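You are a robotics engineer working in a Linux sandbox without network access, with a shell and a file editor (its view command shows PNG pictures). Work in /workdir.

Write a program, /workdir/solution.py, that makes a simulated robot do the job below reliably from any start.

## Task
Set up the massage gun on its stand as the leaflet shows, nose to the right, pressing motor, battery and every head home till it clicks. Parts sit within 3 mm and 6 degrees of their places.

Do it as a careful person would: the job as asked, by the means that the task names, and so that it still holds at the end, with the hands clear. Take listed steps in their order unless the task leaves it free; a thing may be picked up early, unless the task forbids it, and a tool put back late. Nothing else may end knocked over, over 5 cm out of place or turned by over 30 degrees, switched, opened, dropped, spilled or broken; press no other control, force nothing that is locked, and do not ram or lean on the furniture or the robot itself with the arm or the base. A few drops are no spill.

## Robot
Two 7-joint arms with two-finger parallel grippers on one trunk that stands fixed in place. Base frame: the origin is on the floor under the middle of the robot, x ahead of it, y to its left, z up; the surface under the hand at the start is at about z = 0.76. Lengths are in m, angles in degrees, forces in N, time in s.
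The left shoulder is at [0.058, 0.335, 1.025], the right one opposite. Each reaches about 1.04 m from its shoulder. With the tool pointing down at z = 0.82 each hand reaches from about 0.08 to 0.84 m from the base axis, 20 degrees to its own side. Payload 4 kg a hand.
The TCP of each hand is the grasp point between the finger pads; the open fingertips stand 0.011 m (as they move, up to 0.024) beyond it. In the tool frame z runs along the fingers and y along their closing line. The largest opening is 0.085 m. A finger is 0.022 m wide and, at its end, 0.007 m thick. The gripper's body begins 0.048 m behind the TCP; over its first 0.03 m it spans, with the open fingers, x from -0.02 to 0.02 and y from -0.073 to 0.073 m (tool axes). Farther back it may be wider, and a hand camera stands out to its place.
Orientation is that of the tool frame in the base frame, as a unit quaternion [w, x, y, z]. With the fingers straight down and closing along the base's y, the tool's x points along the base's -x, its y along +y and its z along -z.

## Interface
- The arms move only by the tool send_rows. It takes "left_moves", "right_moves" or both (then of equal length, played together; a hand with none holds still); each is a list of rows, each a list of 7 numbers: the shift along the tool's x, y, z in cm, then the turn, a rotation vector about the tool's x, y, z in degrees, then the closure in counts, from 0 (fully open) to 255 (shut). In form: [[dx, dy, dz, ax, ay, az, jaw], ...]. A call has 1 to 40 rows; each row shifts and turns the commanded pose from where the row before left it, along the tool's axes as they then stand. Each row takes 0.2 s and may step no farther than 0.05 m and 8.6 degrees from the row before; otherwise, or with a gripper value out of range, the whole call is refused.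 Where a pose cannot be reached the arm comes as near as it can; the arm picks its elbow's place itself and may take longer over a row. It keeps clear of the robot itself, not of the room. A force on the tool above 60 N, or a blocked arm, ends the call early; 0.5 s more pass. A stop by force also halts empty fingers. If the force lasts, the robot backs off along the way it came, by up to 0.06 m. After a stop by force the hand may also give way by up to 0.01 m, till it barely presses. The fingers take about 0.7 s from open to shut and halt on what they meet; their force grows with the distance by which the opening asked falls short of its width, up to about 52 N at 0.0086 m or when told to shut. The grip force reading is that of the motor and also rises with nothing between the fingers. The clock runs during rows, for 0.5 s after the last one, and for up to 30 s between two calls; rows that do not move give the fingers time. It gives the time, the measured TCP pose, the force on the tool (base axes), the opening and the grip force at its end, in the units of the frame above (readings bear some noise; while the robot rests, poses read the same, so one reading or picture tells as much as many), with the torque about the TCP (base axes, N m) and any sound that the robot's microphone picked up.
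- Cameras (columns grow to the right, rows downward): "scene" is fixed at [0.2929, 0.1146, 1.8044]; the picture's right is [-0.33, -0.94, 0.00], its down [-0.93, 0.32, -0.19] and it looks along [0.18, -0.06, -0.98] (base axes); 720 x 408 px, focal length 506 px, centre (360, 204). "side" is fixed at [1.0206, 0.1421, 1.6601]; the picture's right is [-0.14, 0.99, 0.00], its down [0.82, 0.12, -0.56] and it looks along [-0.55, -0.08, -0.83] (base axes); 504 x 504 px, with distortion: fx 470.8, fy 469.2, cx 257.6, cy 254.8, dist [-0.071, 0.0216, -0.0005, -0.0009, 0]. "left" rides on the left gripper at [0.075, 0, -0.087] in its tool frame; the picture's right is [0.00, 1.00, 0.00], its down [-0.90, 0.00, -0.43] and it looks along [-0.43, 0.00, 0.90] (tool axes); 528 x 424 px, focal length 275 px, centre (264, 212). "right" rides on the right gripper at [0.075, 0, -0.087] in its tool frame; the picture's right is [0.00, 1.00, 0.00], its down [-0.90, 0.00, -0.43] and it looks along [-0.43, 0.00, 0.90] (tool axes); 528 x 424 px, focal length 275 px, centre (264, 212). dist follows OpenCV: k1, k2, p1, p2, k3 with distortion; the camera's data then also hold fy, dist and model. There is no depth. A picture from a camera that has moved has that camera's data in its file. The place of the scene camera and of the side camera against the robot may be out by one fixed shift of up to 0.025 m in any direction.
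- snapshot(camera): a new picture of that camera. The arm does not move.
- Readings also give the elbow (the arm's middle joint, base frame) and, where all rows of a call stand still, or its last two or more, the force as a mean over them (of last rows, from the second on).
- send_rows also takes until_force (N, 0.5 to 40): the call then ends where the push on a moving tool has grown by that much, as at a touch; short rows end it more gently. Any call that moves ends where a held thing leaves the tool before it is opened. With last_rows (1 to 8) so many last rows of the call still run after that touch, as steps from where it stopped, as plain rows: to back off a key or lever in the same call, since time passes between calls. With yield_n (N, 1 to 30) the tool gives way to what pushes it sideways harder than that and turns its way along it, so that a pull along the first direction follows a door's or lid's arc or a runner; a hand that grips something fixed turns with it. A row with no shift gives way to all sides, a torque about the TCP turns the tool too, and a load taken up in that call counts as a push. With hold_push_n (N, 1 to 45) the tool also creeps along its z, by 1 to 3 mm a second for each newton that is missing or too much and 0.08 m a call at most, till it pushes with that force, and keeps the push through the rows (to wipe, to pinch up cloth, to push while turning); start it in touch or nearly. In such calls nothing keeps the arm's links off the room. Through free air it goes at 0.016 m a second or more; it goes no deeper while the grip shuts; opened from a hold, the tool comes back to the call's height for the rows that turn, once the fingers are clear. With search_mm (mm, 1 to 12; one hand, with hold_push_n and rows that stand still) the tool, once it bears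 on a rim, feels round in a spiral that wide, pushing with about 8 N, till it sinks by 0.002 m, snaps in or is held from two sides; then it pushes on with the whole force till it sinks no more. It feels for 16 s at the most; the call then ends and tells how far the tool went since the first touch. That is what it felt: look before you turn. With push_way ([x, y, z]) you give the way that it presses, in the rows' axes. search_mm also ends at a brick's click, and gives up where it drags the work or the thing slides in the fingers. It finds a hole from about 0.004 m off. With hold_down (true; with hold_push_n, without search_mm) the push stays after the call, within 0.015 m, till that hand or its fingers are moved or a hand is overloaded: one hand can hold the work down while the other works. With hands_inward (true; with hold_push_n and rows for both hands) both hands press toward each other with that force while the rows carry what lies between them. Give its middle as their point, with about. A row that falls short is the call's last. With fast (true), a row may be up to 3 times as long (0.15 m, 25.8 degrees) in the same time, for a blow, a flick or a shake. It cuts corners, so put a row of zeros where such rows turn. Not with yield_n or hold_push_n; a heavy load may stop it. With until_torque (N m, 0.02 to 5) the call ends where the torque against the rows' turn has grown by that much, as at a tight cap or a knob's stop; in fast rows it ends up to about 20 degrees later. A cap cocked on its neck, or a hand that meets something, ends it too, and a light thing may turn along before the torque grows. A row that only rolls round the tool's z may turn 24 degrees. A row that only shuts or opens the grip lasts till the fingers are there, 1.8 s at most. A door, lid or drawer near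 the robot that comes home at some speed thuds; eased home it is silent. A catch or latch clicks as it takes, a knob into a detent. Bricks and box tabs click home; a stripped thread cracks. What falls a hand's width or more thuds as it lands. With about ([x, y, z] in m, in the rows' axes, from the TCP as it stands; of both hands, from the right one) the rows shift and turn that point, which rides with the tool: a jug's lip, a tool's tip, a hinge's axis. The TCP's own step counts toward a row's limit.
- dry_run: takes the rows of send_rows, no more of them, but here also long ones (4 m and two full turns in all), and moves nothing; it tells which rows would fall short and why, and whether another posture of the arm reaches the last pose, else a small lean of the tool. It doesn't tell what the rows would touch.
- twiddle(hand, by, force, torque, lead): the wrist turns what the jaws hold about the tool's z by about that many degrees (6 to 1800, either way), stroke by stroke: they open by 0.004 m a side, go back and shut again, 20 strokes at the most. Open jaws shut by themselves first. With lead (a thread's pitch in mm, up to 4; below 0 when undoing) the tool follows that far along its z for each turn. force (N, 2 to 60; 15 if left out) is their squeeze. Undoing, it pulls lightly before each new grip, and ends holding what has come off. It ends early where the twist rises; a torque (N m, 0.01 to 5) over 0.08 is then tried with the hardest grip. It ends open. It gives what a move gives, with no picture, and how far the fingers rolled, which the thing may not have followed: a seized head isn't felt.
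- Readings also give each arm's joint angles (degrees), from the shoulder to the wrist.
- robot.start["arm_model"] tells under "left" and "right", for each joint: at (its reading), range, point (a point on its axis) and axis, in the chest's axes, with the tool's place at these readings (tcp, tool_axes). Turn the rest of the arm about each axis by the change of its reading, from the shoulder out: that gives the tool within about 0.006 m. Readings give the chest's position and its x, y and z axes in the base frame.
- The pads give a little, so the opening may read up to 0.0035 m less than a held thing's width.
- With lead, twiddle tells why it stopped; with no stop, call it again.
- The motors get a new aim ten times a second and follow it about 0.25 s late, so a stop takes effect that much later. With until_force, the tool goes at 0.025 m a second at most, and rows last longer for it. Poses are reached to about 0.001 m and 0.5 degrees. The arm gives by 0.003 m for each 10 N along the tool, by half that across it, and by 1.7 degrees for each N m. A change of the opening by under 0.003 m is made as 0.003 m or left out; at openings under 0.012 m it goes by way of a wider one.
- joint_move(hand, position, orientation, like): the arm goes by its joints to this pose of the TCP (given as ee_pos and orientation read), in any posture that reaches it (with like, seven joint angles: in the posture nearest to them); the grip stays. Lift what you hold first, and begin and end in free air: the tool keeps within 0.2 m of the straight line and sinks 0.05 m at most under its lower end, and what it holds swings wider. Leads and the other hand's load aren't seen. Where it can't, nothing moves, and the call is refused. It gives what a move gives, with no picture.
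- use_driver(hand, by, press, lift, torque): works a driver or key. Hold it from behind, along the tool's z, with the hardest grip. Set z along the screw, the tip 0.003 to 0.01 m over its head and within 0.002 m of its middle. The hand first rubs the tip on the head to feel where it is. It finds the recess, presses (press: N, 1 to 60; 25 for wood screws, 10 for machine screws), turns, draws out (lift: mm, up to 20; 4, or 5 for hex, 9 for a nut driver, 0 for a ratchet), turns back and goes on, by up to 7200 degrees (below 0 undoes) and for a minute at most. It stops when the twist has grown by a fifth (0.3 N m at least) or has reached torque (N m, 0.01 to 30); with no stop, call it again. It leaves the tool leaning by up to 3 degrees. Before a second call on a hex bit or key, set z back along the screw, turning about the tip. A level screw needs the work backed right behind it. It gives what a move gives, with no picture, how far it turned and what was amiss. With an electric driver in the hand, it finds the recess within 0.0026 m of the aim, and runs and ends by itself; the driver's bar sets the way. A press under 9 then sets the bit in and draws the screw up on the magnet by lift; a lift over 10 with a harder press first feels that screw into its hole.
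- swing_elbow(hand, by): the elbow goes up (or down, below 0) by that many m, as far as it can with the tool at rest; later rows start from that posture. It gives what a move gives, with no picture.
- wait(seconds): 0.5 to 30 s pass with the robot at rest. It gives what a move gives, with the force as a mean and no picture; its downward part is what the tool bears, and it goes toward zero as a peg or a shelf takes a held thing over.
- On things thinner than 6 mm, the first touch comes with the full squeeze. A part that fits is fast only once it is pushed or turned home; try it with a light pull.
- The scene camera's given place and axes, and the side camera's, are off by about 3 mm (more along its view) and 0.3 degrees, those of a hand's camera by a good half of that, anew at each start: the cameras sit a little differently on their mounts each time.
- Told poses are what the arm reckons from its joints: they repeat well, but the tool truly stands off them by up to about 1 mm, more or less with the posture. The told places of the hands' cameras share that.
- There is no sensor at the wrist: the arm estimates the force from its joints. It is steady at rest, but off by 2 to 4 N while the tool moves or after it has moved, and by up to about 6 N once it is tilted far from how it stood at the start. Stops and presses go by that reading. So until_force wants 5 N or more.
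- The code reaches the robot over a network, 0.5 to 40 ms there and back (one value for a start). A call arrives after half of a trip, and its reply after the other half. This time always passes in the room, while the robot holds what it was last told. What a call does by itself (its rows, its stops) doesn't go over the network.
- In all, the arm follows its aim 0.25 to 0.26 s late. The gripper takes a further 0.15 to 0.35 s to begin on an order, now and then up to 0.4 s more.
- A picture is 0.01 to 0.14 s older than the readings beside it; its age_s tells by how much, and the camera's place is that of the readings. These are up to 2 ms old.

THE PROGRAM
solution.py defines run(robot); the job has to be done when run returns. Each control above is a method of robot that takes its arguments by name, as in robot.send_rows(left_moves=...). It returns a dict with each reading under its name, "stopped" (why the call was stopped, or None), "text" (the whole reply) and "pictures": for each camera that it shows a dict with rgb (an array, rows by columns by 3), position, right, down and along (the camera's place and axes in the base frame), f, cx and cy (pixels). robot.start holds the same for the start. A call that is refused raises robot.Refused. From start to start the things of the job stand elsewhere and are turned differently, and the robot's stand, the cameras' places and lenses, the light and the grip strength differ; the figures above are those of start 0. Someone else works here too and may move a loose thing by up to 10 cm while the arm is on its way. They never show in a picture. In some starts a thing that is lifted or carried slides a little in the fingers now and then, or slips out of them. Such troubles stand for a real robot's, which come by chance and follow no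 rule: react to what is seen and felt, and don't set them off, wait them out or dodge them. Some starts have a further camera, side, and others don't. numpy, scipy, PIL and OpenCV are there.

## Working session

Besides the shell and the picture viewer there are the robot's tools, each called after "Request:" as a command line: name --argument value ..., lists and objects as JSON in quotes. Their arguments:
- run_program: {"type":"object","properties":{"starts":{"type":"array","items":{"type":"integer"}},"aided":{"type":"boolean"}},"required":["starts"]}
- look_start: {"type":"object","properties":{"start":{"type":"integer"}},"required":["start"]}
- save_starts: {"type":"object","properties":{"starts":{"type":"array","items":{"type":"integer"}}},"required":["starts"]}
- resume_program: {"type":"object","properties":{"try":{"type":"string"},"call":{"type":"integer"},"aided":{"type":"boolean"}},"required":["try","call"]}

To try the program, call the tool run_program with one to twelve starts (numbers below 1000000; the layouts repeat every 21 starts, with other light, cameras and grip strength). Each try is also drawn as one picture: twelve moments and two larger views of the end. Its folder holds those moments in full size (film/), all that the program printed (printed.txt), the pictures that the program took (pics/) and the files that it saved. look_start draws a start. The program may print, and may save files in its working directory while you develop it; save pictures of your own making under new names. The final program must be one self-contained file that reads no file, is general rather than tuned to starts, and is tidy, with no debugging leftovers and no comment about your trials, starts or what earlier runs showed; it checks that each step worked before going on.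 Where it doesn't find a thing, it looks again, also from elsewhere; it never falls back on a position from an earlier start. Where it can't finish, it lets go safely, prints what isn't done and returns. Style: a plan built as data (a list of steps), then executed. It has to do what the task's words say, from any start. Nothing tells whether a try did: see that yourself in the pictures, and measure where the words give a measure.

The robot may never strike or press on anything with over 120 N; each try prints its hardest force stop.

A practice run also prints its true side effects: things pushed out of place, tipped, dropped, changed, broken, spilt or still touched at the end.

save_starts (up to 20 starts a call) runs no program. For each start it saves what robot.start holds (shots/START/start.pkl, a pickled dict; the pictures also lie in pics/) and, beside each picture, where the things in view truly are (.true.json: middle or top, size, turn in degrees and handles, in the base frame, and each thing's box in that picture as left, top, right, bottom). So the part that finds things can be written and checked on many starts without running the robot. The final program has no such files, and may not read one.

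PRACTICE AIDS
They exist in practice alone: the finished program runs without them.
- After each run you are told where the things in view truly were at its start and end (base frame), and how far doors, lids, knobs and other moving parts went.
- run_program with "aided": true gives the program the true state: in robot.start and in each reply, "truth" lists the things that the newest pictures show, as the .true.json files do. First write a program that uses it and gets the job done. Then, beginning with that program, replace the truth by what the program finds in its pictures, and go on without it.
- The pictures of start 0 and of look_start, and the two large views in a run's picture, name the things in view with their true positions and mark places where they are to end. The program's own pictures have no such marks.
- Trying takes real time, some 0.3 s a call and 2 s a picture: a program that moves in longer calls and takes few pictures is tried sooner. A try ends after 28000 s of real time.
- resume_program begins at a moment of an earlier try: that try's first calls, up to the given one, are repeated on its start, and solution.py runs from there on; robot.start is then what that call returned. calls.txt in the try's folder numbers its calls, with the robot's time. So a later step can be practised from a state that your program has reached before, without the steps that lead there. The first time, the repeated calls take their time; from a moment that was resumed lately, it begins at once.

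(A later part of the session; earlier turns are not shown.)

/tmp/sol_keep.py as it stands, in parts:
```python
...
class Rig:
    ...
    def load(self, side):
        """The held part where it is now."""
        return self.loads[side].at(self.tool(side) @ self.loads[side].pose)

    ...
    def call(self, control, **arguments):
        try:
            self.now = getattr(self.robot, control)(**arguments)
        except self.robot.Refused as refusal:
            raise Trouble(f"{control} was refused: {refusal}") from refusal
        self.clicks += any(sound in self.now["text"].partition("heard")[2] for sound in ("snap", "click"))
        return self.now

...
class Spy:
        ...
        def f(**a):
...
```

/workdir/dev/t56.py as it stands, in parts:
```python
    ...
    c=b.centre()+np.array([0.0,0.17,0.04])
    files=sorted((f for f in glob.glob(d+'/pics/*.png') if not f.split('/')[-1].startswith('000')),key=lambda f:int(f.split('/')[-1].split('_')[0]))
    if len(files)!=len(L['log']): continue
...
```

Request:
run_program --starts '[522187,644871,971677,80523,694064,205080,506243,677059,922277,89560,847850,723963]'

```text
start 522187: the program ran to its end; ended at 1229 s after 865 calls; force stops 0; side effects: none; picture: runs/038_start522187/film.png
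truly, at the start (base frame, m): gun stand middle [0.608, -0.027, 0.79], turned -89.0 degrees; gun handle middle [0.709, -0.334, 0.836], turned 80.0 degrees; gun motor middle [0.549, 0.23, 0.819], turned -89.0 degrees; spare battery middle [0.776, -0.328, 0.786], turned -32.0 degrees; flat head middle [0.6, -0.225, 0.788], turned -117.0 degrees; bullet head middle [0.64, -0.317, 0.817], turned 1.0 degrees; fork head middle [0.519, -0.254, 0.782], turned -80.0 degrees; wedge head middle [0.626, 0.263, 0.814], turned 1.0 degrees; thumb head middle [0.703, 0.185, 0.814], turned 1.0 degrees; cushion head middle [0.628, 0.183, 0.812], turned 1.0 degrees; ball head middle [0.701, 0.265, 0.818], turned 1.0 degrees; grey latch tongue middle [0.773, -0.174, 0.904], turned to 0.0 degrees (shut 0.0, open 20.0); A-marked box front latch middle [0.783, -0.174, 0.911], turned to 165.0 degrees (shut 0.0, open 165.0); drying board middle [0.633, -0.027, 0.779], turned -89.0 degrees; red gym shorts middle [0.652, 0.466, 0.79], its own corners (two of the hem, then the upper outer ends) [[0.608, 0.353, 0.785], [0.581, 0.468, 0.761], [0.728, 0.502, 0.762], [0.628, 0.332, 0.767]], the middle of its top edge [0.775, 0.431, 0.776], 19% lying open
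truly, at the end (base frame, m): gun stand middle [0.609, -0.027, 0.79], turned -89.0 degrees; gun handle middle [0.644, 0.014, 0.842], turned 90.0 degrees; gun motor middle [0.644, 0.011, 0.925], turned -87.0 degrees; spare battery middle [0.647, -0.131, 0.816], turned -101.0 degrees; flat head middle [0.573, 0.097, 0.816], turned -168.0 degrees; bullet head middle [0.573, 0.047, 0.825], turned 50.0 degrees; fork head middle [0.574, -0.003, 0.825], turned 92.0 degrees; wedge head middle [0.575, -0.053, 0.822], turned -88.0 degrees; thumb head middle [0.577, -0.103, 0.822], turned 90.0 degrees; cushion head middle [0.578, -0.153, 0.82], turned 13.0 degrees; ball head middle [0.648, -0.087, 0.932], turned -179.0 degrees; red gym shorts middle [0.652, 0.466, 0.79], its own corners (two of the hem, then the upper outer ends) [[0.608, 0.353, 0.785], [0.581, 0.468, 0.761], [0.728, 0.502, 0.762], [0.628, 0.332, 0.767]], the middle of its top edge [0.775, 0.431, 0.776], 19% lying open
truly, parts that move: grey latch tongue turns from 0 (shut) to 20 (open) degrees: 0 at the start, 0 to 0 on the way, 0 at the end; A-marked box front latch turns from 0 (shut) to 165 (open) degrees: 165 at the start, 165 to 165 on the way, 165 at the end; kitchen scale tare button slides from 0 (shut) to 2 (open) mm: -0 at the start, -0 to -0 on the way, -0 at the end; grey latch tongue turns from 0 (shut) to 20 (open) degrees: 0 at the start, 0 to 0 on the way, 0 at the end; grey latch tongue turns from 0 (shut) to 20 (open) degrees: 0 at the start, 0 to 0 on the way, 0 at the end; collar grip turns from 0 (shut) to 40 (open) degrees: -0 at the start, -0 to -0 on the way, -0 at the end

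start 644871: the program ran to its end; ended at 1301 s after 864 calls; force stops 0; side effects: none; picture: runs/038_start644871/film.png
truly, at the start (base frame, m): gun stand middle [0.618, -0.117, 0.79], turned -90.0 degrees; gun handle middle [0.544, -0.325, 0.836], turned 0.0 degrees; gun motor middle [0.564, 0.142, 0.819], turned -90.0 degrees; spare battery middle [0.717, -0.379, 0.793], turned 135.0 degrees; flat head middle [0.593, -0.355, 0.788], turned -143.0 degrees; bullet head middle [0.696, -0.527, 0.772], turned -84.0 degrees; fork head middle [0.522, -0.445, 0.777], turned 29.0 degrees; wedge head middle [0.641, 0.173, 0.814], turned 0.0 degrees; thumb head middle [0.717, 0.094, 0.814], turned 0.0 degrees; cushion head middle [0.642, 0.093, 0.812], turned 0.0 degrees; ball head middle [0.716, 0.174, 0.818], turned 0.0 degrees; grey latch tongue middle [0.773, -0.274, 0.904], turned to 0.0 degrees (shut 0.0, open 20.0); A-marked box front latch middle [0.783, -0.274, 0.911], turned to 165.0 degrees (shut 0.0, open 165.0); drying board middle [0.643, -0.117, 0.779], turned -90.0 degrees
truly, at the end (base frame, m): gun stand middle [0.619, -0.117, 0.79], turned -90.0 degrees; gun handle middle [0.655, -0.077, 0.842], turned 0.0 degrees; gun motor middle [0.655, -0.08, 0.925], turned -89.0 degrees; spare battery middle [0.655, -0.221, 0.816], turned -167.0 degrees; flat head middle [0.584, 0.008, 0.816], turned -179.0 degrees; bullet head middle [0.584, -0.042, 0.825], turned -169.0 degrees; fork head middle [0.585, -0.092, 0.824], turned 90.0 degrees; wedge head middle [0.585, -0.142, 0.822], turned -90.0 degrees; thumb head middle [0.585, -0.192, 0.822], turned 92.0 degrees; cushion head middle [0.586, -0.242, 0.82], turned -2.0 degrees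; ball head middle [0.656, -0.177, 0.932], turned -180.0 degrees; red gym shorts middle [0.652, 0.366, 0.79], its own corners (two of the hem, then the upper outer ends) [[0.608, 0.253, 0.785], [0.581, 0.368, 0.761], [0.728, 0.402, 0.762], [0.628, 0.232, 0.767]], the middle of its top edge [0.775, 0.331, 0.776], 19% lying open
truly, parts that move: grey latch tongue turns from 0 (shut) to 20 (open) degrees: 0 at the start, 0 to 0 on the way, 0 at the end; A-marked box front latch turns from 0 (shut) to 165 (open) degrees: 165 at the start, 165 to 165 on the way, 165 at the end; kitchen scale tare button slides from 0 (shut) to 2 (open) mm: -0 at the start, -0 to -0 on the way, -0 at the end; collar grip turns from 0 (shut) to 40 (open) degrees: -0 at the start, -0 to -0 on the way, -0 at the end

start 971677: the program ran to its end; ended at 1058 s after 742 calls; force stops 0; side effects: none; picture: runs/038_start971677/film.png
truly, at the start (base frame, m): gun stand middle [0.57, -0.065, 0.79], turned -90.0 degrees; gun handle middle [0.517, -0.275, 0.836], turned -90.0 degrees; gun motor middle [0.517, 0.194, 0.819], turned -90.0 degrees; spare battery middle [0.756, -0.388, 0.779], turned -23.0 degrees; flat head middle [0.595, -0.275, 0.808], turned 0.0 degrees; bullet head middle [0.595, -0.355, 0.817], turned 0.0 degrees; fork head middle [0.473, -0.398, 0.777], turned -167.0 degrees; wedge head middle [0.595, 0.225, 0.814], turned 0.0 degrees; thumb head middle [0.67, 0.145, 0.814], turned 0.0 degrees; cushion head middle [0.595, 0.145, 0.812], turned 0.0 degrees; ball head middle [0.67, 0.225, 0.818], turned 0.0 degrees; red gym shorts middle [0.602, 0.416, 0.79], its own corners (two of the hem, then the upper outer ends) [[0.558, 0.304,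 0.785], [0.531, 0.418, 0.761], [0.678, 0.452, 0.762], [0.578, 0.282, 0.767]], the middle of its top edge [0.725, 0.382, 0.776], 19% lying open; massage gun leaflet middle [0.823, 0.13, 0.893], turned -90.0 degrees; drying board middle [0.595, -0.065, 0.779], turned -90.0 degrees; grey latch tongue middle [0.723, -0.223, 0.904], turned to 0.0 degrees (shut 0.0, open 20.0); A-marked box front latch middle [0.733, -0.223, 0.911], turned to 165.0 degrees (shut 0.0, open 165.0)
truly, at the end (base frame, m): gun stand middle [0.57, -0.065, 0.79], turned -90.0 degrees; gun handle middle [0.606, -0.025, 0.842], turned -61.0 degrees; gun motor middle [0.606, -0.028, 0.925], turned -89.0 degrees; spare battery middle [0.606, -0.17, 0.817], turned 24.0 degrees; flat head middle [0.536, 0.06, 0.817], turned 27.0 degrees; bullet head middle [0.536, 0.01, 0.825], turned 51.0 degrees; fork head middle [0.536, -0.04, 0.824], turned 89.0 degrees; wedge head middle [0.536, -0.09, 0.822], turned -90.0 degrees; thumb head middle [0.536, -0.14, 0.822], turned 89.0 degrees; cushion head middle [0.536, -0.19, 0.82], turned 7.0 degrees; ball head middle [0.607, -0.125, 0.932], turned 180.0 degrees; red gym shorts middle [0.602, 0.416, 0.79], its own corners (two of the hem, then the upper outer ends) [[0.558, 0.304, 0.785], [0.531, 0.418, 0.761], [0.678, 0.452, 0.762], [0.578, 0.282, 0.767]], the middle of its top edge [0.725, 0.382, 0.776], 19% lying open
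truly, parts that move: grey latch tongue turns from 0 (shut) to 20 (open) degrees: 0 at the start, 0 to 0 on the way, 0 at the end; A-marked box front latch turns from 0 (shut) to 165 (open) degrees: 165 at the start, 165 to 165 on the way, 165 at the end; kitchen scale tare button slides from 0 (shut) to 2 (open) mm: -0 at the start, -0 to -0 on the way, -0 at the end; collar grip turns from 0 (shut) to 40 (open) degrees: -0 at the start, -0 to -0 on the way, -0 at the end

start 80523: the program ran to its end; ended at 1278 s after 850 calls; force stops 0; side effects: none; picture: runs/038_start80523/film.png
truly, at the start (base frame, m): gun stand middle [0.624, 0.091, 0.79], turned -89.0 degrees; gun handle middle [0.551, -0.114, 0.836], turned 38.0 degrees; gun motor middle [0.565, 0.348, 0.819], turned -89.0 degrees; spare battery middle [0.717, -0.208, 0.793], turned -40.0 degrees; flat head middle [0.612, -0.108, 0.789], turned -85.0 degrees; bullet head middle [0.604, -0.181, 0.803], turned 124.0 degrees; fork head middle [0.611, -0.244, 0.783], turned -4.0 degrees; wedge head middle [0.642, 0.381, 0.814], turned 1.0 degrees; thumb head middle [0.719, 0.303, 0.814], turned 1.0 degrees; cushion head middle [0.644, 0.301, 0.812], turned 1.0 degrees; ball head middle [0.717, 0.383, 0.818], turned 1.0 degrees; grey latch tongue middle [0.773, -0.074, 0.904], turned to 0.0 degrees (shut 0.0, open 20.0); A-marked box front latch middle [0.783, -0.074, 0.911], turned to 165.0 degrees (shut 0.0, open 165.0); drying board middle [0.649, 0.091, 0.779], turned -89.0 degrees
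truly, at the end (base frame, m): gun stand middle [0.624, 0.091, 0.79], turned -89.0 degrees; gun handle middle [0.66, 0.131, 0.842], turned 65.0 degrees; gun motor middle [0.66, 0.128, 0.925], turned -89.0 degrees; spare battery middle [0.663, -0.013, 0.816], turned 159.0 degrees; flat head middle [0.588, 0.215, 0.816], turned -145.0 degrees; bullet head middle [0.589, 0.165, 0.825], turned -117.0 degrees; fork head middle [0.59, 0.115, 0.824], turned 93.0 degrees; wedge head middle [0.591, 0.065, 0.822], turned -88.0 degrees; thumb head middle [0.592, 0.015, 0.822], turned -90.0 degrees; cushion head middle [0.593, -0.035, 0.82], turned -57.0 degrees; ball head middle [0.662, 0.031, 0.932], turned -179.0 degrees; red gym shorts middle [0.652, 0.566, 0.79], its own corners (two of the hem, then the upper outer ends) [[0.608, 0.453, 0.785], [0.581, 0.568, 0.761], [0.728, 0.602, 0.762], [0.628, 0.432, 0.767]], the middle of its top edge [0.775, 0.531, 0.776], 19% lying open
truly, parts that move: grey latch tongue turns from 0 (shut) to 20 (open) degrees: 0 at the start, 0 to 0 on the way, 0 at the end; A-marked box front latch turns from 0 (shut) to 165 (open) degrees: 165 at the start, 165 to 165 on the way, 165 at the end; kitchen scale tare button slides from 0 (shut) to 2 (open) mm: -0 at the start, -0 to -0 on the way, -0 at the end

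start 694064: the program ran to its end; ended at 1276 s after 858 calls; force stops 0; side effects: none; picture: runs/038_start694064/film.png
truly, at the start (base frame, m): gun stand middle [0.659, -0.024, 0.79], turned -91.0 degrees; gun handle middle [0.591, -0.215, 0.836], turned -165.0 degrees; gun motor middle [0.609, 0.236, 0.819], turned -91.0 degrees; spare battery middle [0.776, -0.293, 0.793], turned -142.0 degrees; flat head middle [0.682, -0.234, 0.808], turned -1.0 degrees; bullet head middle [0.727, -0.323, 0.786], turned -124.0 degrees; fork head middle [0.643, -0.308, 0.785], turned -171.0 degrees; wedge head middle [0.688, 0.266, 0.814], turned -1.0 degrees; thumb head middle [0.762, 0.185, 0.814], turned -1.0 degrees; cushion head middle [0.687, 0.186, 0.812], turned -1.0 degrees; ball head middle [0.763, 0.265, 0.818], turned -1.0 degrees; grey latch tongue middle [0.823, -0.173, 0.904], turned to 0.0 degrees (shut 0.0, open 20.0); A-marked box front latch middle [0.833, -0.173, 0.911], turned to 165.0 degrees (shut 0.0, open 165.0); drying board middle [0.684, -0.024, 0.779], turned -91.0 degrees
truly, at the end (base frame, m): gun stand middle [0.66, -0.024, 0.79], turned -91.0 degrees; gun handle middle [0.696, 0.016, 0.842], turned 180.0 degrees; gun motor middle [0.696, 0.013, 0.925], turned -91.0 degrees; spare battery middle [0.695, -0.129, 0.817], turned -108.0 degrees; flat head middle [0.627, 0.102, 0.816], turned 16.0 degrees; bullet head middle [0.627, 0.052, 0.825], turned -179.0 degrees; fork head middle [0.626, 0.002, 0.824], turned 89.0 degrees; wedge head middle [0.626, -0.048, 0.822], turned -90.0 degrees; thumb head middle [0.625, -0.098, 0.822], turned 89.0 degrees; cushion head middle [0.625, -0.148, 0.82], turned -5.0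 degrees; ball head middle [0.694, -0.084, 0.932], turned 178.0 degrees; red gym shorts middle [0.702, 0.466, 0.79], its own corners (two of the hem, then the upper outer ends) [[0.658, 0.354, 0.785], [0.631, 0.468, 0.761], [0.778, 0.502, 0.762], [0.678, 0.332, 0.767]], the middle of its top edge [0.825, 0.432, 0.776], 19% lying open
truly, parts that move: grey latch tongue turns from 0 (shut) to 20 (open) degrees: 0 at the start, 0 to 0 on the way, 0 at the end; A-marked box front latch turns from 0 (shut) to 165 (open) degrees: 165 at the start, 165 to 165 on the way, 165 at the end; kitchen scale tare button slides from 0 (shut) to 2 (open) mm: -0 at the start, -0 to -0 on the way, -0 at the end; collar grip turns from 0 (shut) to 40 (open) degrees: -0 at the start, -0 to -0 on the way, -0 at the end

start 205080: the program ran to its end; ended at 1167 s after 831 calls; force stops 0; side effects: none; picture: runs/038_start205080/film.png
truly, at the start (base frame, m): gun stand middle [0.57, 0.085, 0.79], turned -90.0 degrees; gun handle middle [0.51, -0.138, 0.836], turned 172.0 degrees; gun motor middle [0.517, 0.344, 0.819], turned -90.0 degrees; spare battery middle [0.667, -0.165, 0.81], turned -90.0 degrees; flat head middle [0.595, -0.125, 0.808], turned 0.0 degrees; bullet head middle [0.648, -0.232, 0.786], turned 161.0 degrees; fork head middle [0.515, -0.205, 0.815], turned 0.0 degrees; wedge head middle [0.595, 0.375, 0.814], turned 0.0 degrees; thumb head middle [0.67, 0.295, 0.814], turned 0.0 degrees; cushion head middle [0.595, 0.295, 0.812], turned 0.0 degrees; ball head middle [0.67, 0.375, 0.818], turned 0.0 degrees; red gym shorts middle [0.602, 0.566, 0.79], its own corners (two of the hem, then the upper outer ends) [[0.558, 0.453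, 0.785], [0.531, 0.568, 0.761], [0.678, 0.602, 0.762], [0.578, 0.432, 0.767]], the middle of its top edge [0.725, 0.531, 0.776], 19% lying open; massage gun leaflet middle [0.851, 0.331, 0.893], turned -92.0 degrees; grey latch tongue middle [0.723, -0.074, 0.904], turned to 0.0 degrees (shut 0.0, open 20.0); A-marked box front latch middle [0.733, -0.074, 0.911], turned to 165.0 degrees (shut 0.0, open 165.0); drying board middle [0.595, 0.085, 0.779], turned -90.0 degrees
truly, at the end (base frame, m): gun stand middle [0.571, 0.085, 0.79], turned -90.0 degrees; gun handle middle [0.607, 0.125, 0.842], turned -162.0 degrees; gun motor middle [0.607, 0.122, 0.925], turned -89.0 degrees; spare battery middle [0.607, -0.02, 0.816], turned -66.0 degrees; flat head middle [0.537, 0.21, 0.816], turned -6.0 degrees; bullet head middle [0.537, 0.16, 0.826], turned 82.0 degrees; fork head middle [0.537, 0.11, 0.824], turned 90.0 degrees; wedge head middle [0.537, 0.06, 0.822], turned -90.0 degrees; thumb head middle [0.537, 0.01, 0.822], turned -90.0 degrees; cushion head middle [0.537, -0.04, 0.82], turned -30.0 degrees; ball head middle [0.608, 0.024, 0.932], turned -179.0 degrees; red gym shorts middle [0.602, 0.566, 0.79], its own corners (two of the hem, then the upper outer ends) [[0.558, 0.453, 0.785], [0.531, 0.568, 0.761], [0.678, 0.602, 0.762], [0.578, 0.432, 0.767]], the middle of its top edge [0.725, 0.531, 0.776], 19% lying open
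truly, parts that move: grey latch tongue turns from 0 (shut) to 20 (open) degrees: 0 at the start, 0 to 0 on the way, 0 at the end; A-marked box front latch turns from 0 (shut) to 165 (open) degrees: 165 at the start, 165 to 165 on the way, 165 at the end; kitchen scale tare button slides from 0 (shut) to 2 (open) mm: -0 at the start, -0 to -0 on the way, -0 at the end; grey latch tongue turns from 0 (shut) to 20 (open) degrees: 0 at the start, 0 to 0 on the way, 0 at the end; grey latch tongue turns from 0 (shut) to 20 (open) degrees: 0 at the start, 0 to 0 on the way, 0 at the end

start 506243: the program ran to its end; ended at 1278 s after 867 calls; force stops 0; side effects: none; picture: runs/038_start506243/film.png
truly, at the start (base frame, m): gun stand middle [0.561, -0.012, 0.79], turned -91.0 degrees; gun handle middle [0.638, -0.338, 0.836], turned 135.0 degrees; gun motor middle [0.512, 0.248, 0.819], turned -91.0 degrees; spare battery middle [0.668, -0.261, 0.793], turned -151.0 degrees; flat head middle [0.582, -0.222, 0.808], turned -1.0 degrees; bullet head middle [0.542, -0.308, 0.786], turned -95.0 degrees; fork head middle [0.504, -0.38, 0.771], turned -12.0 degrees; wedge head middle [0.591, 0.278, 0.814], turned -1.0 degrees; thumb head middle [0.664, 0.197, 0.814], turned -1.0 degrees; cushion head middle [0.589, 0.198, 0.812], turned -1.0 degrees; ball head middle [0.666, 0.277, 0.818], turned -1.0 degrees; grey latch tongue middle [0.723, -0.174, 0.904], turned to 0.0 degrees (shut 0.0, open 20.0); A-marked box front latch middle [0.733, -0.174, 0.911], turned to 165.0 degrees (shut 0.0, open 165.0); drying board middle [0.586, -0.012, 0.779], turned -91.0 degrees; massage gun leaflet middle [0.845, 0.167, 0.893], turned -88.0 degrees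; red gym shorts middle [0.602, 0.466, 0.79], its own corners (two of the hem, then the upper outer ends) [[0.558, 0.353, 0.785], [0.531, 0.468, 0.761], [0.678, 0.502, 0.762], [0.578, 0.332, 0.767]], the middle of its top edge [0.725, 0.431, 0.776], 19% lying open
truly, at the end (base frame, m): gun stand middle [0.561, -0.012, 0.79], turned -91.0 degrees; gun handle middle [0.598, 0.028, 0.842], turned 170.0 degrees; gun motor middle [0.598, 0.024, 0.925], turned -90.0 degrees; spare battery middle [0.596, -0.117, 0.816], turned 106.0 degrees; flat head middle [0.53, 0.114, 0.816], turned 40.0 degrees; bullet head middle [0.529, 0.064, 0.825], turned -158.0 degrees; fork head middle [0.528, 0.014, 0.824], turned 89.0 degrees; wedge head middle [0.527, -0.036, 0.822], turned -90.0 degrees; thumb head middle [0.526, -0.086, 0.823], turned 91.0 degrees; cushion head middle [0.525, -0.136, 0.82], turned -40.0 degrees; ball head middle [0.598, -0.073, 0.932], turned 179.0 degrees; red gym shorts middle [0.602, 0.466, 0.79], its own corners (two of the hem, then the upper outer ends) [[0.558, 0.353, 0.785], [0.531, 0.468, 0.761], [0.678, 0.502, 0.762], [0.578, 0.332, 0.767]], the middle of its top edge [0.725, 0.431, 0.776], 19% lying open
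truly, parts that move: grey latch tongue turns from 0 (shut) to 20 (open) degrees: 0 at the start, 0 to 0 on the way, 0 at the end; A-marked box front latch turns from 0 (shut) to 165 (open) degrees: 165 at the start, 165 to 165 on the way, 165 at the end; kitchen scale tare button slides from 0 (shut) to 2 (open) mm: -0 at the start, -0 to -0 on the way, -0 at the end; collar grip turns from 0 (shut) to 40 (open) degrees: -0 at the start, -0 to -0 on the way, -0 at the end

start 677059: the program ran to its end; ended at 2457 s after 1670 calls; force stops 0; side effects: gun flat on the floor; picture: runs/038_start677059/film.png
truly, at the start (base frame, m): gun stand middle [0.666, -0.028, 0.79], turned -91.0 degrees; gun handle middle [0.61, -0.257, 0.836], turned -16.0 degrees; gun motor middle [0.617, 0.232, 0.819], turned -91.0 degrees; spare battery middle [0.747, -0.269, 0.793], turned -161.0 degrees; flat head middle [0.687, -0.238, 0.808], turned -1.0 degrees; bullet head middle [0.723, -0.329, 0.786], turned -100.0 degrees; fork head middle [0.557, -0.328, 0.771], turned 177.0 degrees; wedge head middle [0.695, 0.261, 0.814], turned -1.0 degrees; thumb head middle [0.769, 0.18, 0.814], turned -1.0 degrees; cushion head middle [0.694, 0.181, 0.812], turned -1.0 degrees; ball head middle [0.77, 0.26, 0.818], turned -1.0 degrees; grey latch tongue middle [0.823, -0.174, 0.904], turned to 0.0 degrees (shut 0.0, open 20.0); A-marked box front latch middle [0.833, -0.174, 0.911], turned to 165.0 degrees (shut 0.0, open 165.0); drying board middle [0.691, -0.028, 0.779], turned -91.0 degrees; red gym shorts middle [0.702, 0.466, 0.79], its own corners (two of the hem, then the upper outer ends) [[0.658, 0.353, 0.785], [0.631, 0.468, 0.761], [0.778, 0.502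, 0.762], [0.678, 0.332, 0.767]], the middle of its top edge [0.825, 0.431, 0.776], 19% lying open
truly, at the end (base frame, m): gun stand middle [0.666, -0.028, 0.79], turned -91.0 degrees; gun handle middle [0.703, 0.012, 0.842], turned -32.0 degrees; gun motor middle [0.703, 0.009, 0.925], turned -91.0 degrees; spare battery middle [0.7, -0.133, 0.816], turned -43.0 degrees; flat head middle [0.374, -0.088, 0.015], turned 50.0 degrees; bullet head middle [0.634, 0.047, 0.825], turned 171.0 degrees; fork head middle [0.633, -0.002, 0.824], turned 89.0 degrees; wedge head middle [0.632, -0.052, 0.822], turned -91.0 degrees; thumb head middle [0.631, -0.102, 0.822], turned 87.0 degrees; cushion head middle [0.63, -0.152, 0.82], turned -9.0 degrees; ball head middle [0.702, -0.089, 0.932], turned 179.0 degrees; red gym shorts middle [0.702, 0.466, 0.79], its own corners (two of the hem, then the upper outer ends) [[0.658, 0.353, 0.785], [0.631, 0.468, 0.761], [0.778, 0.502, 0.762], [0.678, 0.332, 0.767]], the middle of its top edge [0.825, 0.431, 0.776], 19% lying open
truly, parts that move: grey latch tongue turns from 0 (shut) to 20 (open) degrees: 0 at the start, 0 to 0 on the way, 0 at the end; A-marked box front latch turns from 0 (shut) to 165 (open) degrees: 165 at the start, 165 to 165 on the way, 165 at the end; kitchen scale tare button slides from 0 (shut) to 2 (open) mm: -0 at the start, -0 to -0 on the way, -0 at the end
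Not done: install the flat (the flat is nowhere to be seen).
Not done: check the set (out of place: flat).

start 922277: the program ran to its end; ended at 1302 s after 896 calls; force stops 0; side effects: none; picture: runs/038_start922277/film.png
truly, at the start (base frame, m): gun stand middle [0.664, -0.059, 0.79], turned -93.0 degrees; gun handle middle [0.608, -0.295, 0.836], turned -133.0 degrees; gun motor middle [0.623, 0.202, 0.819], turned -93.0 degrees; spare battery middle [0.766, -0.335, 0.793], turned 164.0 degrees; flat head middle [0.728, -0.262, 0.789], turned -31.0 degrees; bullet head middle [0.675, -0.35, 0.817], turned -3.0 degrees; fork head middle [0.608, -0.426, 0.771], turned 167.0 degrees; wedge head middle [0.702, 0.23, 0.814], turned -3.0 degrees; thumb head middle [0.773, 0.146, 0.814], turned -3.0 degrees; cushion head middle [0.698, 0.15, 0.812], turned -3.0 degrees; ball head middle [0.777, 0.226, 0.818], turned -3.0 degrees; grey latch tongue middle [0.823, -0.224, 0.904], turned to 0.0 degrees (shut 0.0, open 20.0); A-marked box front latch middle [0.833, -0.224, 0.911], turned to 165.0 degrees (shut 0.0, open 165.0); drying board middle [0.689, -0.06, 0.779], turned -93.0 degrees; red gym shorts middle [0.702, 0.416, 0.79], its own corners (two of the hem, then the upper outer ends) [[0.658, 0.303, 0.785], [0.631, 0.418, 0.761], [0.778, 0.452, 0.762], [0.678, 0.282, 0.767]], the middle of its top edge [0.825, 0.381, 0.776], 19% lying open
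truly, at the end (base frame, m): gun stand middle [0.664, -0.059, 0.79], turned -93.0 degrees; gun handle middle [0.702, -0.02, 0.842], turned -146.0 degrees; gun motor middle [0.702, -0.023, 0.925], turned -92.0 degrees; spare battery middle [0.695, -0.165, 0.816], turned 156.0 degrees; flat head middle [0.636, 0.068, 0.816], turned -159.0 degrees; bullet head middle [0.634, 0.018, 0.825], turned 46.0 degrees; fork head middle [0.631, -0.032, 0.824], turned -92.0 degrees; wedge head middle [0.629, -0.082, 0.822], turned -92.0 degrees; thumb head middle [0.627, -0.132, 0.823], turned 85.0 degrees; cushion head middle [0.624, -0.182, 0.82], turned -7.0 degrees; ball head middle [0.699, -0.12, 0.932], turned 177.0 degrees; red gym shorts middle [0.702, 0.416, 0.79], its own corners (two of the hem, then the upper outer ends) [[0.658, 0.303, 0.785], [0.631, 0.418, 0.761], [0.778, 0.452, 0.762], [0.678, 0.282, 0.767]], the middle of its top edge [0.825, 0.381, 0.776], 19% lying open
truly, parts that move: grey latch tongue turns from 0 (shut) to 20 (open) degrees: 0 at the start, 0 to 0 on the way, 0 at the end; A-marked box front latch turns from 0 (shut) to 165 (open) degrees: 165 at the start, 165 to 165 on the way, 165 at the end; kitchen scale tare button slides from 0 (shut) to 2 (open) mm: -0 at the start, -0 to -0 on the way, -0 at the end; collar grip turns from 0 (shut) to 40 (open) degrees: -0 at the start, -0 to -0 on the way, -0 at the end

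start 89560: the program ran to its end; ended at 1262 s after 854 calls; force stops 0; side effects: none; picture: runs/038_start89560/film.png
truly, at the start (base frame, m): gun stand middle [0.617, -0.02, 0.79], turned -90.0 degrees; gun handle middle [0.56, -0.24, 0.836], turned 95.0 degrees; gun motor middle [0.564, 0.239, 0.819], turned -90.0 degrees; spare battery middle [0.841, -0.365, 0.779], turned 156.0 degrees; flat head middle [0.642, -0.23, 0.808], turned 0.0 degrees; bullet head middle [0.642, -0.31, 0.817], turned 0.0 degrees; fork head middle [0.519, -0.334, 0.777], turned -174.0 degrees; wedge head middle [0.642, 0.27, 0.814], turned 0.0 degrees; thumb head middle [0.717, 0.19, 0.814], turned 0.0 degrees; cushion head middle [0.642, 0.19, 0.812], turned 0.0 degrees; ball head middle [0.717, 0.27, 0.818], turned 0.0 degrees; grey latch tongue middle [0.773, -0.174, 0.904], turned to 0.0 degrees (shut 0.0, open 20.0); A-marked box front latch middle [0.783, -0.174, 0.911], turned to 165.0 degrees (shut 0.0, open 165.0); drying board middle [0.642, -0.02, 0.779], turned -90.0 degrees
truly, at the end (base frame, m): gun stand middle [0.618, -0.02, 0.79], turned -90.0 degrees; gun handle middle [0.654, 0.019, 0.842], turned 141.0 degrees; gun motor middle [0.654, 0.016, 0.925], turned -90.0 degrees; spare battery middle [0.654, -0.125, 0.816], turned 82.0 degrees; flat head middle [0.584, 0.105, 0.816], turned 26.0 degrees; bullet head middle [0.585, 0.055, 0.825], turned 67.0 degrees; fork head middle [0.584, 0.005, 0.824], turned 91.0 degrees; wedge head middle [0.584, -0.045, 0.822], turned -90.0 degrees; thumb head middle [0.584, -0.095, 0.822], turned 87.0 degrees; cushion head middle [0.584, -0.145, 0.82], turned -25.0 degrees; ball head middle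 [0.654, -0.081, 0.932], turned 179.0 degrees; red gym shorts middle [0.652, 0.466, 0.79], its own corners (two of the hem, then the upper outer ends) [[0.608, 0.353, 0.785], [0.581, 0.468, 0.761], [0.728, 0.502, 0.762], [0.628, 0.332, 0.767]], the middle of its top edge [0.775, 0.431, 0.776], 19% lying open
truly, parts that move: grey latch tongue turns from 0 (shut) to 20 (open) degrees: 0 at the start, 0 to 0 on the way, 0 at the end; A-marked box front latch turns from 0 (shut) to 165 (open) degrees: 165 at the start, 165 to 165 on the way, 165 at the end; kitchen scale tare button slides from 0 (shut) to 2 (open) mm: -0 at the start, -0 to -0 on the way, -0 at the end; collar grip turns from 0 (shut) to 40 (open) degrees: -0 at the start, -0 to -0 on the way, -0 at the end; collar grip turns from 0 (shut) to 40 (open) degrees: -0 at the start, -0 to -0 on the way, -0 at the end; collar grip turns from 0 (shut) to 40 (open) degrees: -0 at the start, -0 to -0 on the way, -0 at the end; collar grip turns from 0 (shut) to 40 (open) degrees: -0 at the start, -0 to -0 on the way, -0 at the end; collar grip turns from 0 (shut) to 40 (open) degrees: -0 at the start, -0 to -0 on the way, -0 at the end

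start 847850: the program ran to its end; ended at 1294 s after 898 calls; force stops 0; side effects: none; picture: runs/038_start847850/film.png
truly, at the start (base frame, m): gun stand middle [0.561, -0.012, 0.79], turned -91.0 degrees; gun handle middle [0.638, -0.338, 0.836], turned 135.0 degrees; gun motor middle [0.512, 0.248, 0.819], turned -91.0 degrees; spare battery middle [0.668, -0.261, 0.793], turned -151.0 degrees; flat head middle [0.582, -0.222, 0.808], turned -1.0 degrees; bullet head middle [0.542, -0.308, 0.786], turned -95.0 degrees; fork head middle [0.504, -0.38, 0.771], turned -12.0 degrees; wedge head middle [0.591, 0.278, 0.814], turned -1.0 degrees; thumb head middle [0.664, 0.197, 0.814], turned -1.0 degrees; cushion head middle [0.589, 0.198, 0.812], turned -1.0 degrees; ball head middle [0.666, 0.277, 0.818], turned -1.0 degrees; red gym shorts middle [0.602, 0.466, 0.79], its own corners (two of the hem, then the upper outer ends) [[0.558, 0.353, 0.785], [0.531, 0.468, 0.761], [0.678, 0.502, 0.762], [0.578, 0.332, 0.767]], the middle of its top edge [0.725, 0.431, 0.776], 19% lying open; grey latch tongue middle [0.723, -0.174, 0.904], turned to 0.0 degrees (shut 0.0, open 20.0); A-marked box front latch middle [0.733, -0.174, 0.911], turned to 165.0 degrees (shut 0.0, open 165.0); drying board middle [0.586, -0.012, 0.779], turned -91.0 degrees; massage gun leaflet middle [0.845, 0.167, 0.893], turned -88.0 degrees
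truly, at the end (base frame, m): gun stand middle [0.562, -0.011, 0.79], turned -91.0 degrees; gun handle middle [0.598, 0.028, 0.842], turned 164.0 degrees; gun motor middle [0.598, 0.025, 0.925], turned -91.0 degrees; spare battery middle [0.596, -0.117, 0.817], turned 126.0 degrees; flat head middle [0.53, 0.114, 0.816], turned 65.0 degrees; bullet head middle [0.529, 0.064, 0.825], turned -161.0 degrees; fork head middle [0.528, 0.014, 0.824], turned 89.0 degrees; wedge head middle [0.527, -0.036, 0.822], turned -91.0 degrees; thumb head middle [0.526, -0.086, 0.822], turned 90.0 degrees; cushion head middle [0.525, -0.136, 0.82], turned -8.0 degrees; ball head middle [0.597, -0.072, 0.932], turned 179.0 degrees; red gym shorts middle [0.602, 0.466, 0.79], its own corners (two of the hem, then the upper outer ends) [[0.558, 0.353, 0.785], [0.531, 0.468, 0.761], [0.678, 0.502, 0.762], [0.578, 0.332, 0.767]], the middle of its top edge [0.725, 0.431, 0.776], 19% lying open
truly, parts that move: grey latch tongue turns from 0 (shut) to 20 (open) degrees: 0 at the start, 0 to 0 on the way, 0 at the end; A-marked box front latch turns from 0 (shut) to 165 (open) degrees: 165 at the start, 165 to 165 on the way, 165 at the end; kitchen scale tare button slides from 0 (shut) to 2 (open) mm: -0 at the start, -0 to -0 on the way, -0 at the end; collar grip turns from 0 (shut) to 40 (open) degrees: -0 at the start, -0 to -0 on the way, -0 at the end

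start 723963: the program ran to its end; ended at 1236 s after 841 calls; force stops 0; side effects: none; picture: runs/038_start723963/film.png
truly, at the start (base frame, m): gun stand middle [0.624, 0.091, 0.79], turned -89.0 degrees; gun handle middle [0.551, -0.114, 0.836], turned 38.0 degrees; gun motor middle [0.565, 0.348, 0.819], turned -89.0 degrees; spare battery middle [0.717, -0.208, 0.793], turned -40.0 degrees; flat head middle [0.612, -0.108, 0.789], turned -85.0 degrees; bullet head middle [0.604, -0.181, 0.803], turned 124.0 degrees; fork head middle [0.611, -0.244, 0.783], turned -4.0 degrees; wedge head middle [0.642, 0.381, 0.814], turned 1.0 degrees; thumb head middle [0.719, 0.303, 0.814], turned 1.0 degrees; cushion head middle [0.644, 0.301, 0.812], turned 1.0 degrees; ball head middle [0.717, 0.383, 0.818], turned 1.0 degrees; grey latch tongue middle [0.773, -0.074, 0.904], turned to 0.0 degrees (shut 0.0, open 20.0); A-marked box front latch middle [0.783, -0.074, 0.911], turned to 165.0 degrees (shut 0.0, open 165.0); drying board middle [0.649, 0.091, 0.779], turned -89.0 degrees
truly, at the end (base frame, m): gun stand middle [0.624, 0.091, 0.79], turned -89.0 degrees; gun handle middle [0.66, 0.132, 0.842], turned 57.0 degrees; gun motor middle [0.66, 0.128, 0.925], turned -88.0 degrees; spare battery middle [0.663, -0.013, 0.816], turned 146.0 degrees; flat head middle [0.588, 0.215, 0.816], turned -151.0 degrees; bullet head middle [0.589, 0.165, 0.825], turned -129.0 degrees; fork head middle [0.59, 0.115, 0.824], turned 91.0 degrees; wedge head middle [0.591, 0.065, 0.823], turned -89.0 degrees; thumb head middle [0.592, 0.015, 0.822], turned -91.0 degrees; cushion head middle [0.593, -0.035, 0.82], turned -30.0 degrees; ball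 head middle [0.664, 0.031, 0.932], turned -180.0 degrees; red gym shorts middle [0.652, 0.566, 0.79], its own corners (two of the hem, then the upper outer ends) [[0.608, 0.453, 0.785], [0.581, 0.568, 0.761], [0.728, 0.602, 0.762], [0.628, 0.432, 0.767]], the middle of its top edge [0.775, 0.531, 0.776], 19% lying open
truly, parts that move: grey latch tongue turns from 0 (shut) to 20 (open) degrees: 0 at the start, 0 to 0 on the way, 0 at the end; A-marked box front latch turns from 0 (shut) to 165 (open) degrees: 165 at the start, 165 to 165 on the way, 165 at the end; kitchen scale tare button slides from 0 (shut) to 2 (open) mm: -0 at the start, -0 to -0 on the way, -0 at the end; collar grip turns from 0 (shut) to 40 (open) degrees: -0 at the start, -0 to -0 on the way, -0 at the end
```

```bash
cd /workdir
cmp solution.py keep/clean_038.py; cp -r runs/038_start677059 keep/; ls runs/038_start677059 runs/038_start677059/film; ls runs/038_start677059/pics | wc -l; cat runs/038_start677059/printed.txt; grep -v "joint_move$\|wait$\|send_rows$\|snapshot$" runs/038_start677059/calls.txt | head -20
```

```text
runs/038_start677059:
calls.txt
film
film.png
pics
printed.txt
solution.py

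runs/038_start677059/film:
00_0s.png
01_80s.png
02_154s.png
03_243s.png
04_380s.png
05_577s.png
06_878s.png
07_1083s.png
08_1334s.png
09_1643s.png
10_2027s.png
11_2457s.png
546
Not done: install the flat (the flat is nowhere to be seen).
Not done: check the set (out of place: flat).
```

View /workdir/runs/038_start677059/film.png

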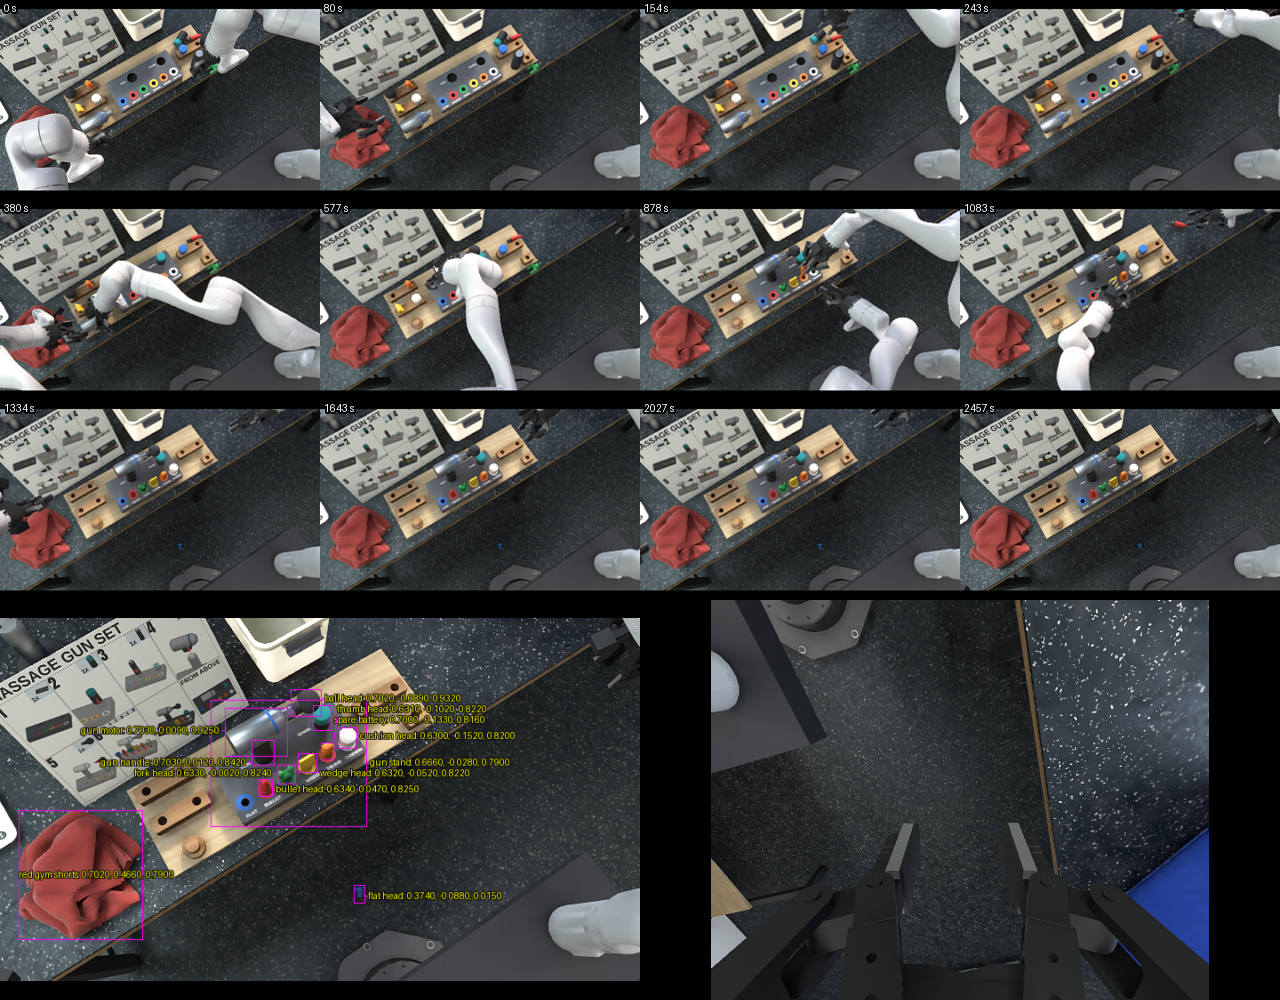

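```bash
cd /workdir; awk '$2>1080 && $2<1260 {printf "%s:%s:%s ", $1,$2,substr($4,1,2)}' runs/038_start677059/calls.txt; echo; ls runs/038_start677059/pics | grep png | sed -n 105,135p | tr '\n' ' '; cat runs/038_start677059/pics/$(ls runs/038_start677059/pics | grep json | sed -n 120p)
```

```text
717:1080.8:jo 718:1081.8:wa 719:1081.8:sn 720:1082.6:se 721:1085.5:se 722:1086.8:se 723:1089.9:se 724:1090.9:wa 725:1093.5:jo 726:1095.2:jo 727:1097.0:jo 728:1098.7:jo 729:1100.4:jo 730:1102.2:jo 731:1103.8:jo 732:1105.4:jo 733:1107.0:jo 734:1108.6:jo 735:1110.2:jo 736:1111.9:jo 737:1112.9:wa 738:1113.9:wa 739:1113.9:sn 740:1115.9:jo 741:1117.6:jo 742:1119.2:jo 743:1120.2:wa 744:1120.2:sn 745:1122.8:se 746:1123.9:wa 747:1123.9:sn 748:1124.9:wa 749:1124.9:sn 750:1126.2:se 751:1128.8:se 752:1129.5:se 753:1130.2:se 754:1130.9:se 755:1131.6:se 756:1132.3:se 757:1133.1:se 758:1133.8:se 759:1134.5:se 760:1136.0:se 761:1137.5:se 762:1139.4:se 763:1142.3:se 764:1144.1:jo 765:1145.9:jo 766:1147.8:jo 767:1149.1:jo 768:1150.2:wa 769:1150.2:sn 770:1152.0:jo 771:1153.6:jo 772:1155.2:jo 773:1156.8:jo 774:1157.8:wa 775:1157.8:sn 776:1159.3:se 777:1160.7:jo 778:1162.1:jo 779:1163.6:jo 780:1165.8:jo 781:1166.8:wa 782:1166.8:sn 783:1168.3:se 784:1171.2:se 785:1173.0:se 786:1176.1:se 787:1177.1:wa 788:1178.9:jo 789:1180.5:jo 790:1182.2:jo 791:1184.0:jo 792:1184.7:jo 793:1185.7:wa 794:1187.0:se 795:1188.6:jo 796:1189.6:wa 797:1189.6:sn 798:1191.5:jo 799:1193.2:jo 800:1194.8:jo 801:1195.8:wa 802:1195.8:sn 803:1197.6:jo 804:1200.0:jo 805:1201.5:jo 806:1203.3:jo 807:1204.3:wa 808:1204.3:sn 809:1207.5:jo 810:1209.9:jo 811:1211.5:jo 812:1212.5:wa 813:1212.6:sn 814:1214.3:jo 815:1216.0:jo 816:1217.7:jo 817:1219.3:jo 818:1220.3:wa 819:1220.3:sn 820:1222.0:jo 821:1223.7:jo 822:1225.3:jo 823:1226.4:wa 824:1226.4:sn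 825:1228.1:jo 826:1229.8:jo 827:1231.5:jo 828:1232.5:wa 829:1232.5:sn 830:1234.4:jo 831:1236.2:jo 832:1237.9:jo 833:1239.7:jo 834:1241.5:jo 835:1242.5:wa 836:1242.5:sn 837:1244.3:jo 838:1246.0:jo 839:1247.7:jo 840:1249.4:jo 841:1251.1:jo 842:1252.8:jo 843:1253.8:wa 844:1253.8:sn 
1443_right.png 1449_right.png 1452_right.png 1457_left.png 1462_left.png 1467_left.png 146_right.png 1471_left.png 1475_left.png 1480_right.png 1487_right.png 1492_right.png 1495_right.png 1500_right.png 1507_left.png 1514_left.png 1519_left.png 1527_left.png 1532_right.png 1537_right.png 1542_right.png 1545_right.png 1550_left.png 1556_left.png 1561_left.png 1568_left.png 1573_left.png 1577_right.png 1582_right.png 1587_right.png 1590_right.png {"position": [0.5824, 0.0642, 1.1872], "right": [0.575, -0.8182, -0.0018], "down": [-0.817, -0.5741, -0.0554], "along": [0.0443, 0.0332, -0.9985], "f": 275.1, "cx": 264.0, "cy": 212.0, "age_s": 0.045}
```

```bash
cd /workdir; cd runs/038_start677059/pics; for n in 769 775 782 797 802; do ls ${n}_*.png; cat ${n}_*.json | cut -c1-170; echo; done; python3 -c "
import cv2,glob,numpy as np
ims=[cv2.imread(glob.glob(f'{n}_*.png')[0]) for n in (775,782,797,802)]
cv2.imwrite('/workdir/v/a.png',np.vstack([np.hstack(ims[:2]),np.hstack(ims[2:])]))"
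```

```text
ls: cannot access '769_*.png': No such file or directory
cat: '769_*.json': No such file or directory
ls: cannot access '775_*.png': No such file or directory
cat: '775_*.json': No such file or directory
ls: cannot access '782_*.png': No such file or directory
cat: '782_*.json': No such file or directory
ls: cannot access '797_*.png': No such file or directory
cat: '797_*.json': No such file or directory
ls: cannot access '802_*.png': No such file or directory
cat: '802_*.json': No such file or directory
Traceback (most recent call last):
  File "<string>", line 3, in <module>
    ims=[cv2.imread(glob.glob(f'{n}_*.png')[0]) for n in (775,782,797,802)]
                    ~~~~~~~~~~~~~~~~~~~~~~~^^^
IndexError: list index out of range
```

View /workdir/v/a.png

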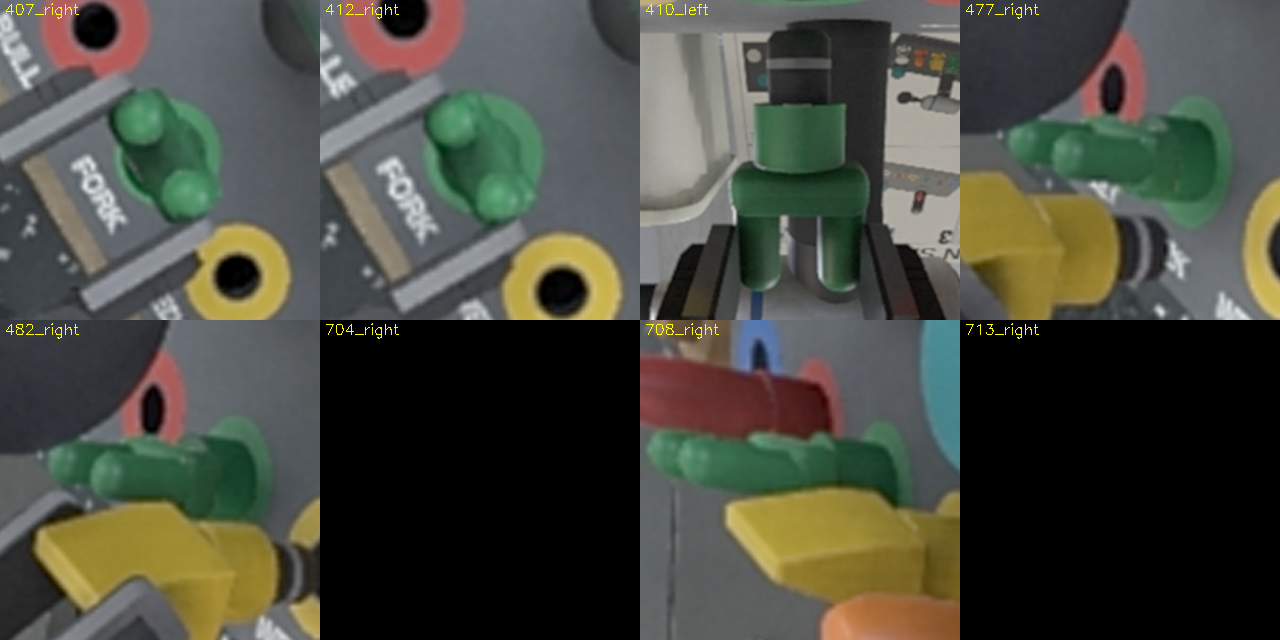

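```bash
cd /workdir; cat > dev/pics.py <<'E'
# pics.py RUNDIR call... : sheet of the pictures taken at those calls
import sys,glob,json,cv2,numpy as np
d='/workdir/runs/'+sys.argv[1]
calls=[int(l.split()[0]) for l in open(d+'/calls.txt') if l.strip().endswith('snapshot')]
fs=sorted((f for f in glob.glob(d+'/pics/*.png') if not f.split('/')[-1].startswith('000')),key=lambda f:int(f.split('/')[-1].split('_')[0]))
print(len(calls),len(fs));m=dict(zip(calls,fs));ims=[]
for c in map(int,sys.argv[2:]):
    j=json.load(open(m[c][:-3]+'json'));print(c,m[c].split('/')[-1],j['position'],j['along']);im=cv2.imread(m[c]);cv2.putText(im,str(c),(5,20),0,0.7,(0,255,255),2);ims.append(im)
ims+=[0*ims[0]]*(len(ims)%2)
cv2.imwrite('/workdir/v/a.png',np.vstack([np.hstack(ims[i:i+2]) for i in range(0,len(ims),2)]))
E
python3 dev/pics.py 038_start677059 775 782 797 802
```

```text
269 269
775 828_right.png [0.688, -0.3928, 0.9171] [0.0002, 0.9069, -0.4214]
782 835_right.png [0.6891, -0.2401, 1.0075] [0.0358, -0.0624, -0.9974]
797 850_right.png [0.6602, -0.2364, 1.144] [-0.1165, 0.1504, -0.9818]
802 855_right.png [0.5089, -0.4778, 0.999] [0.521, 0.7303, -0.4418]
```

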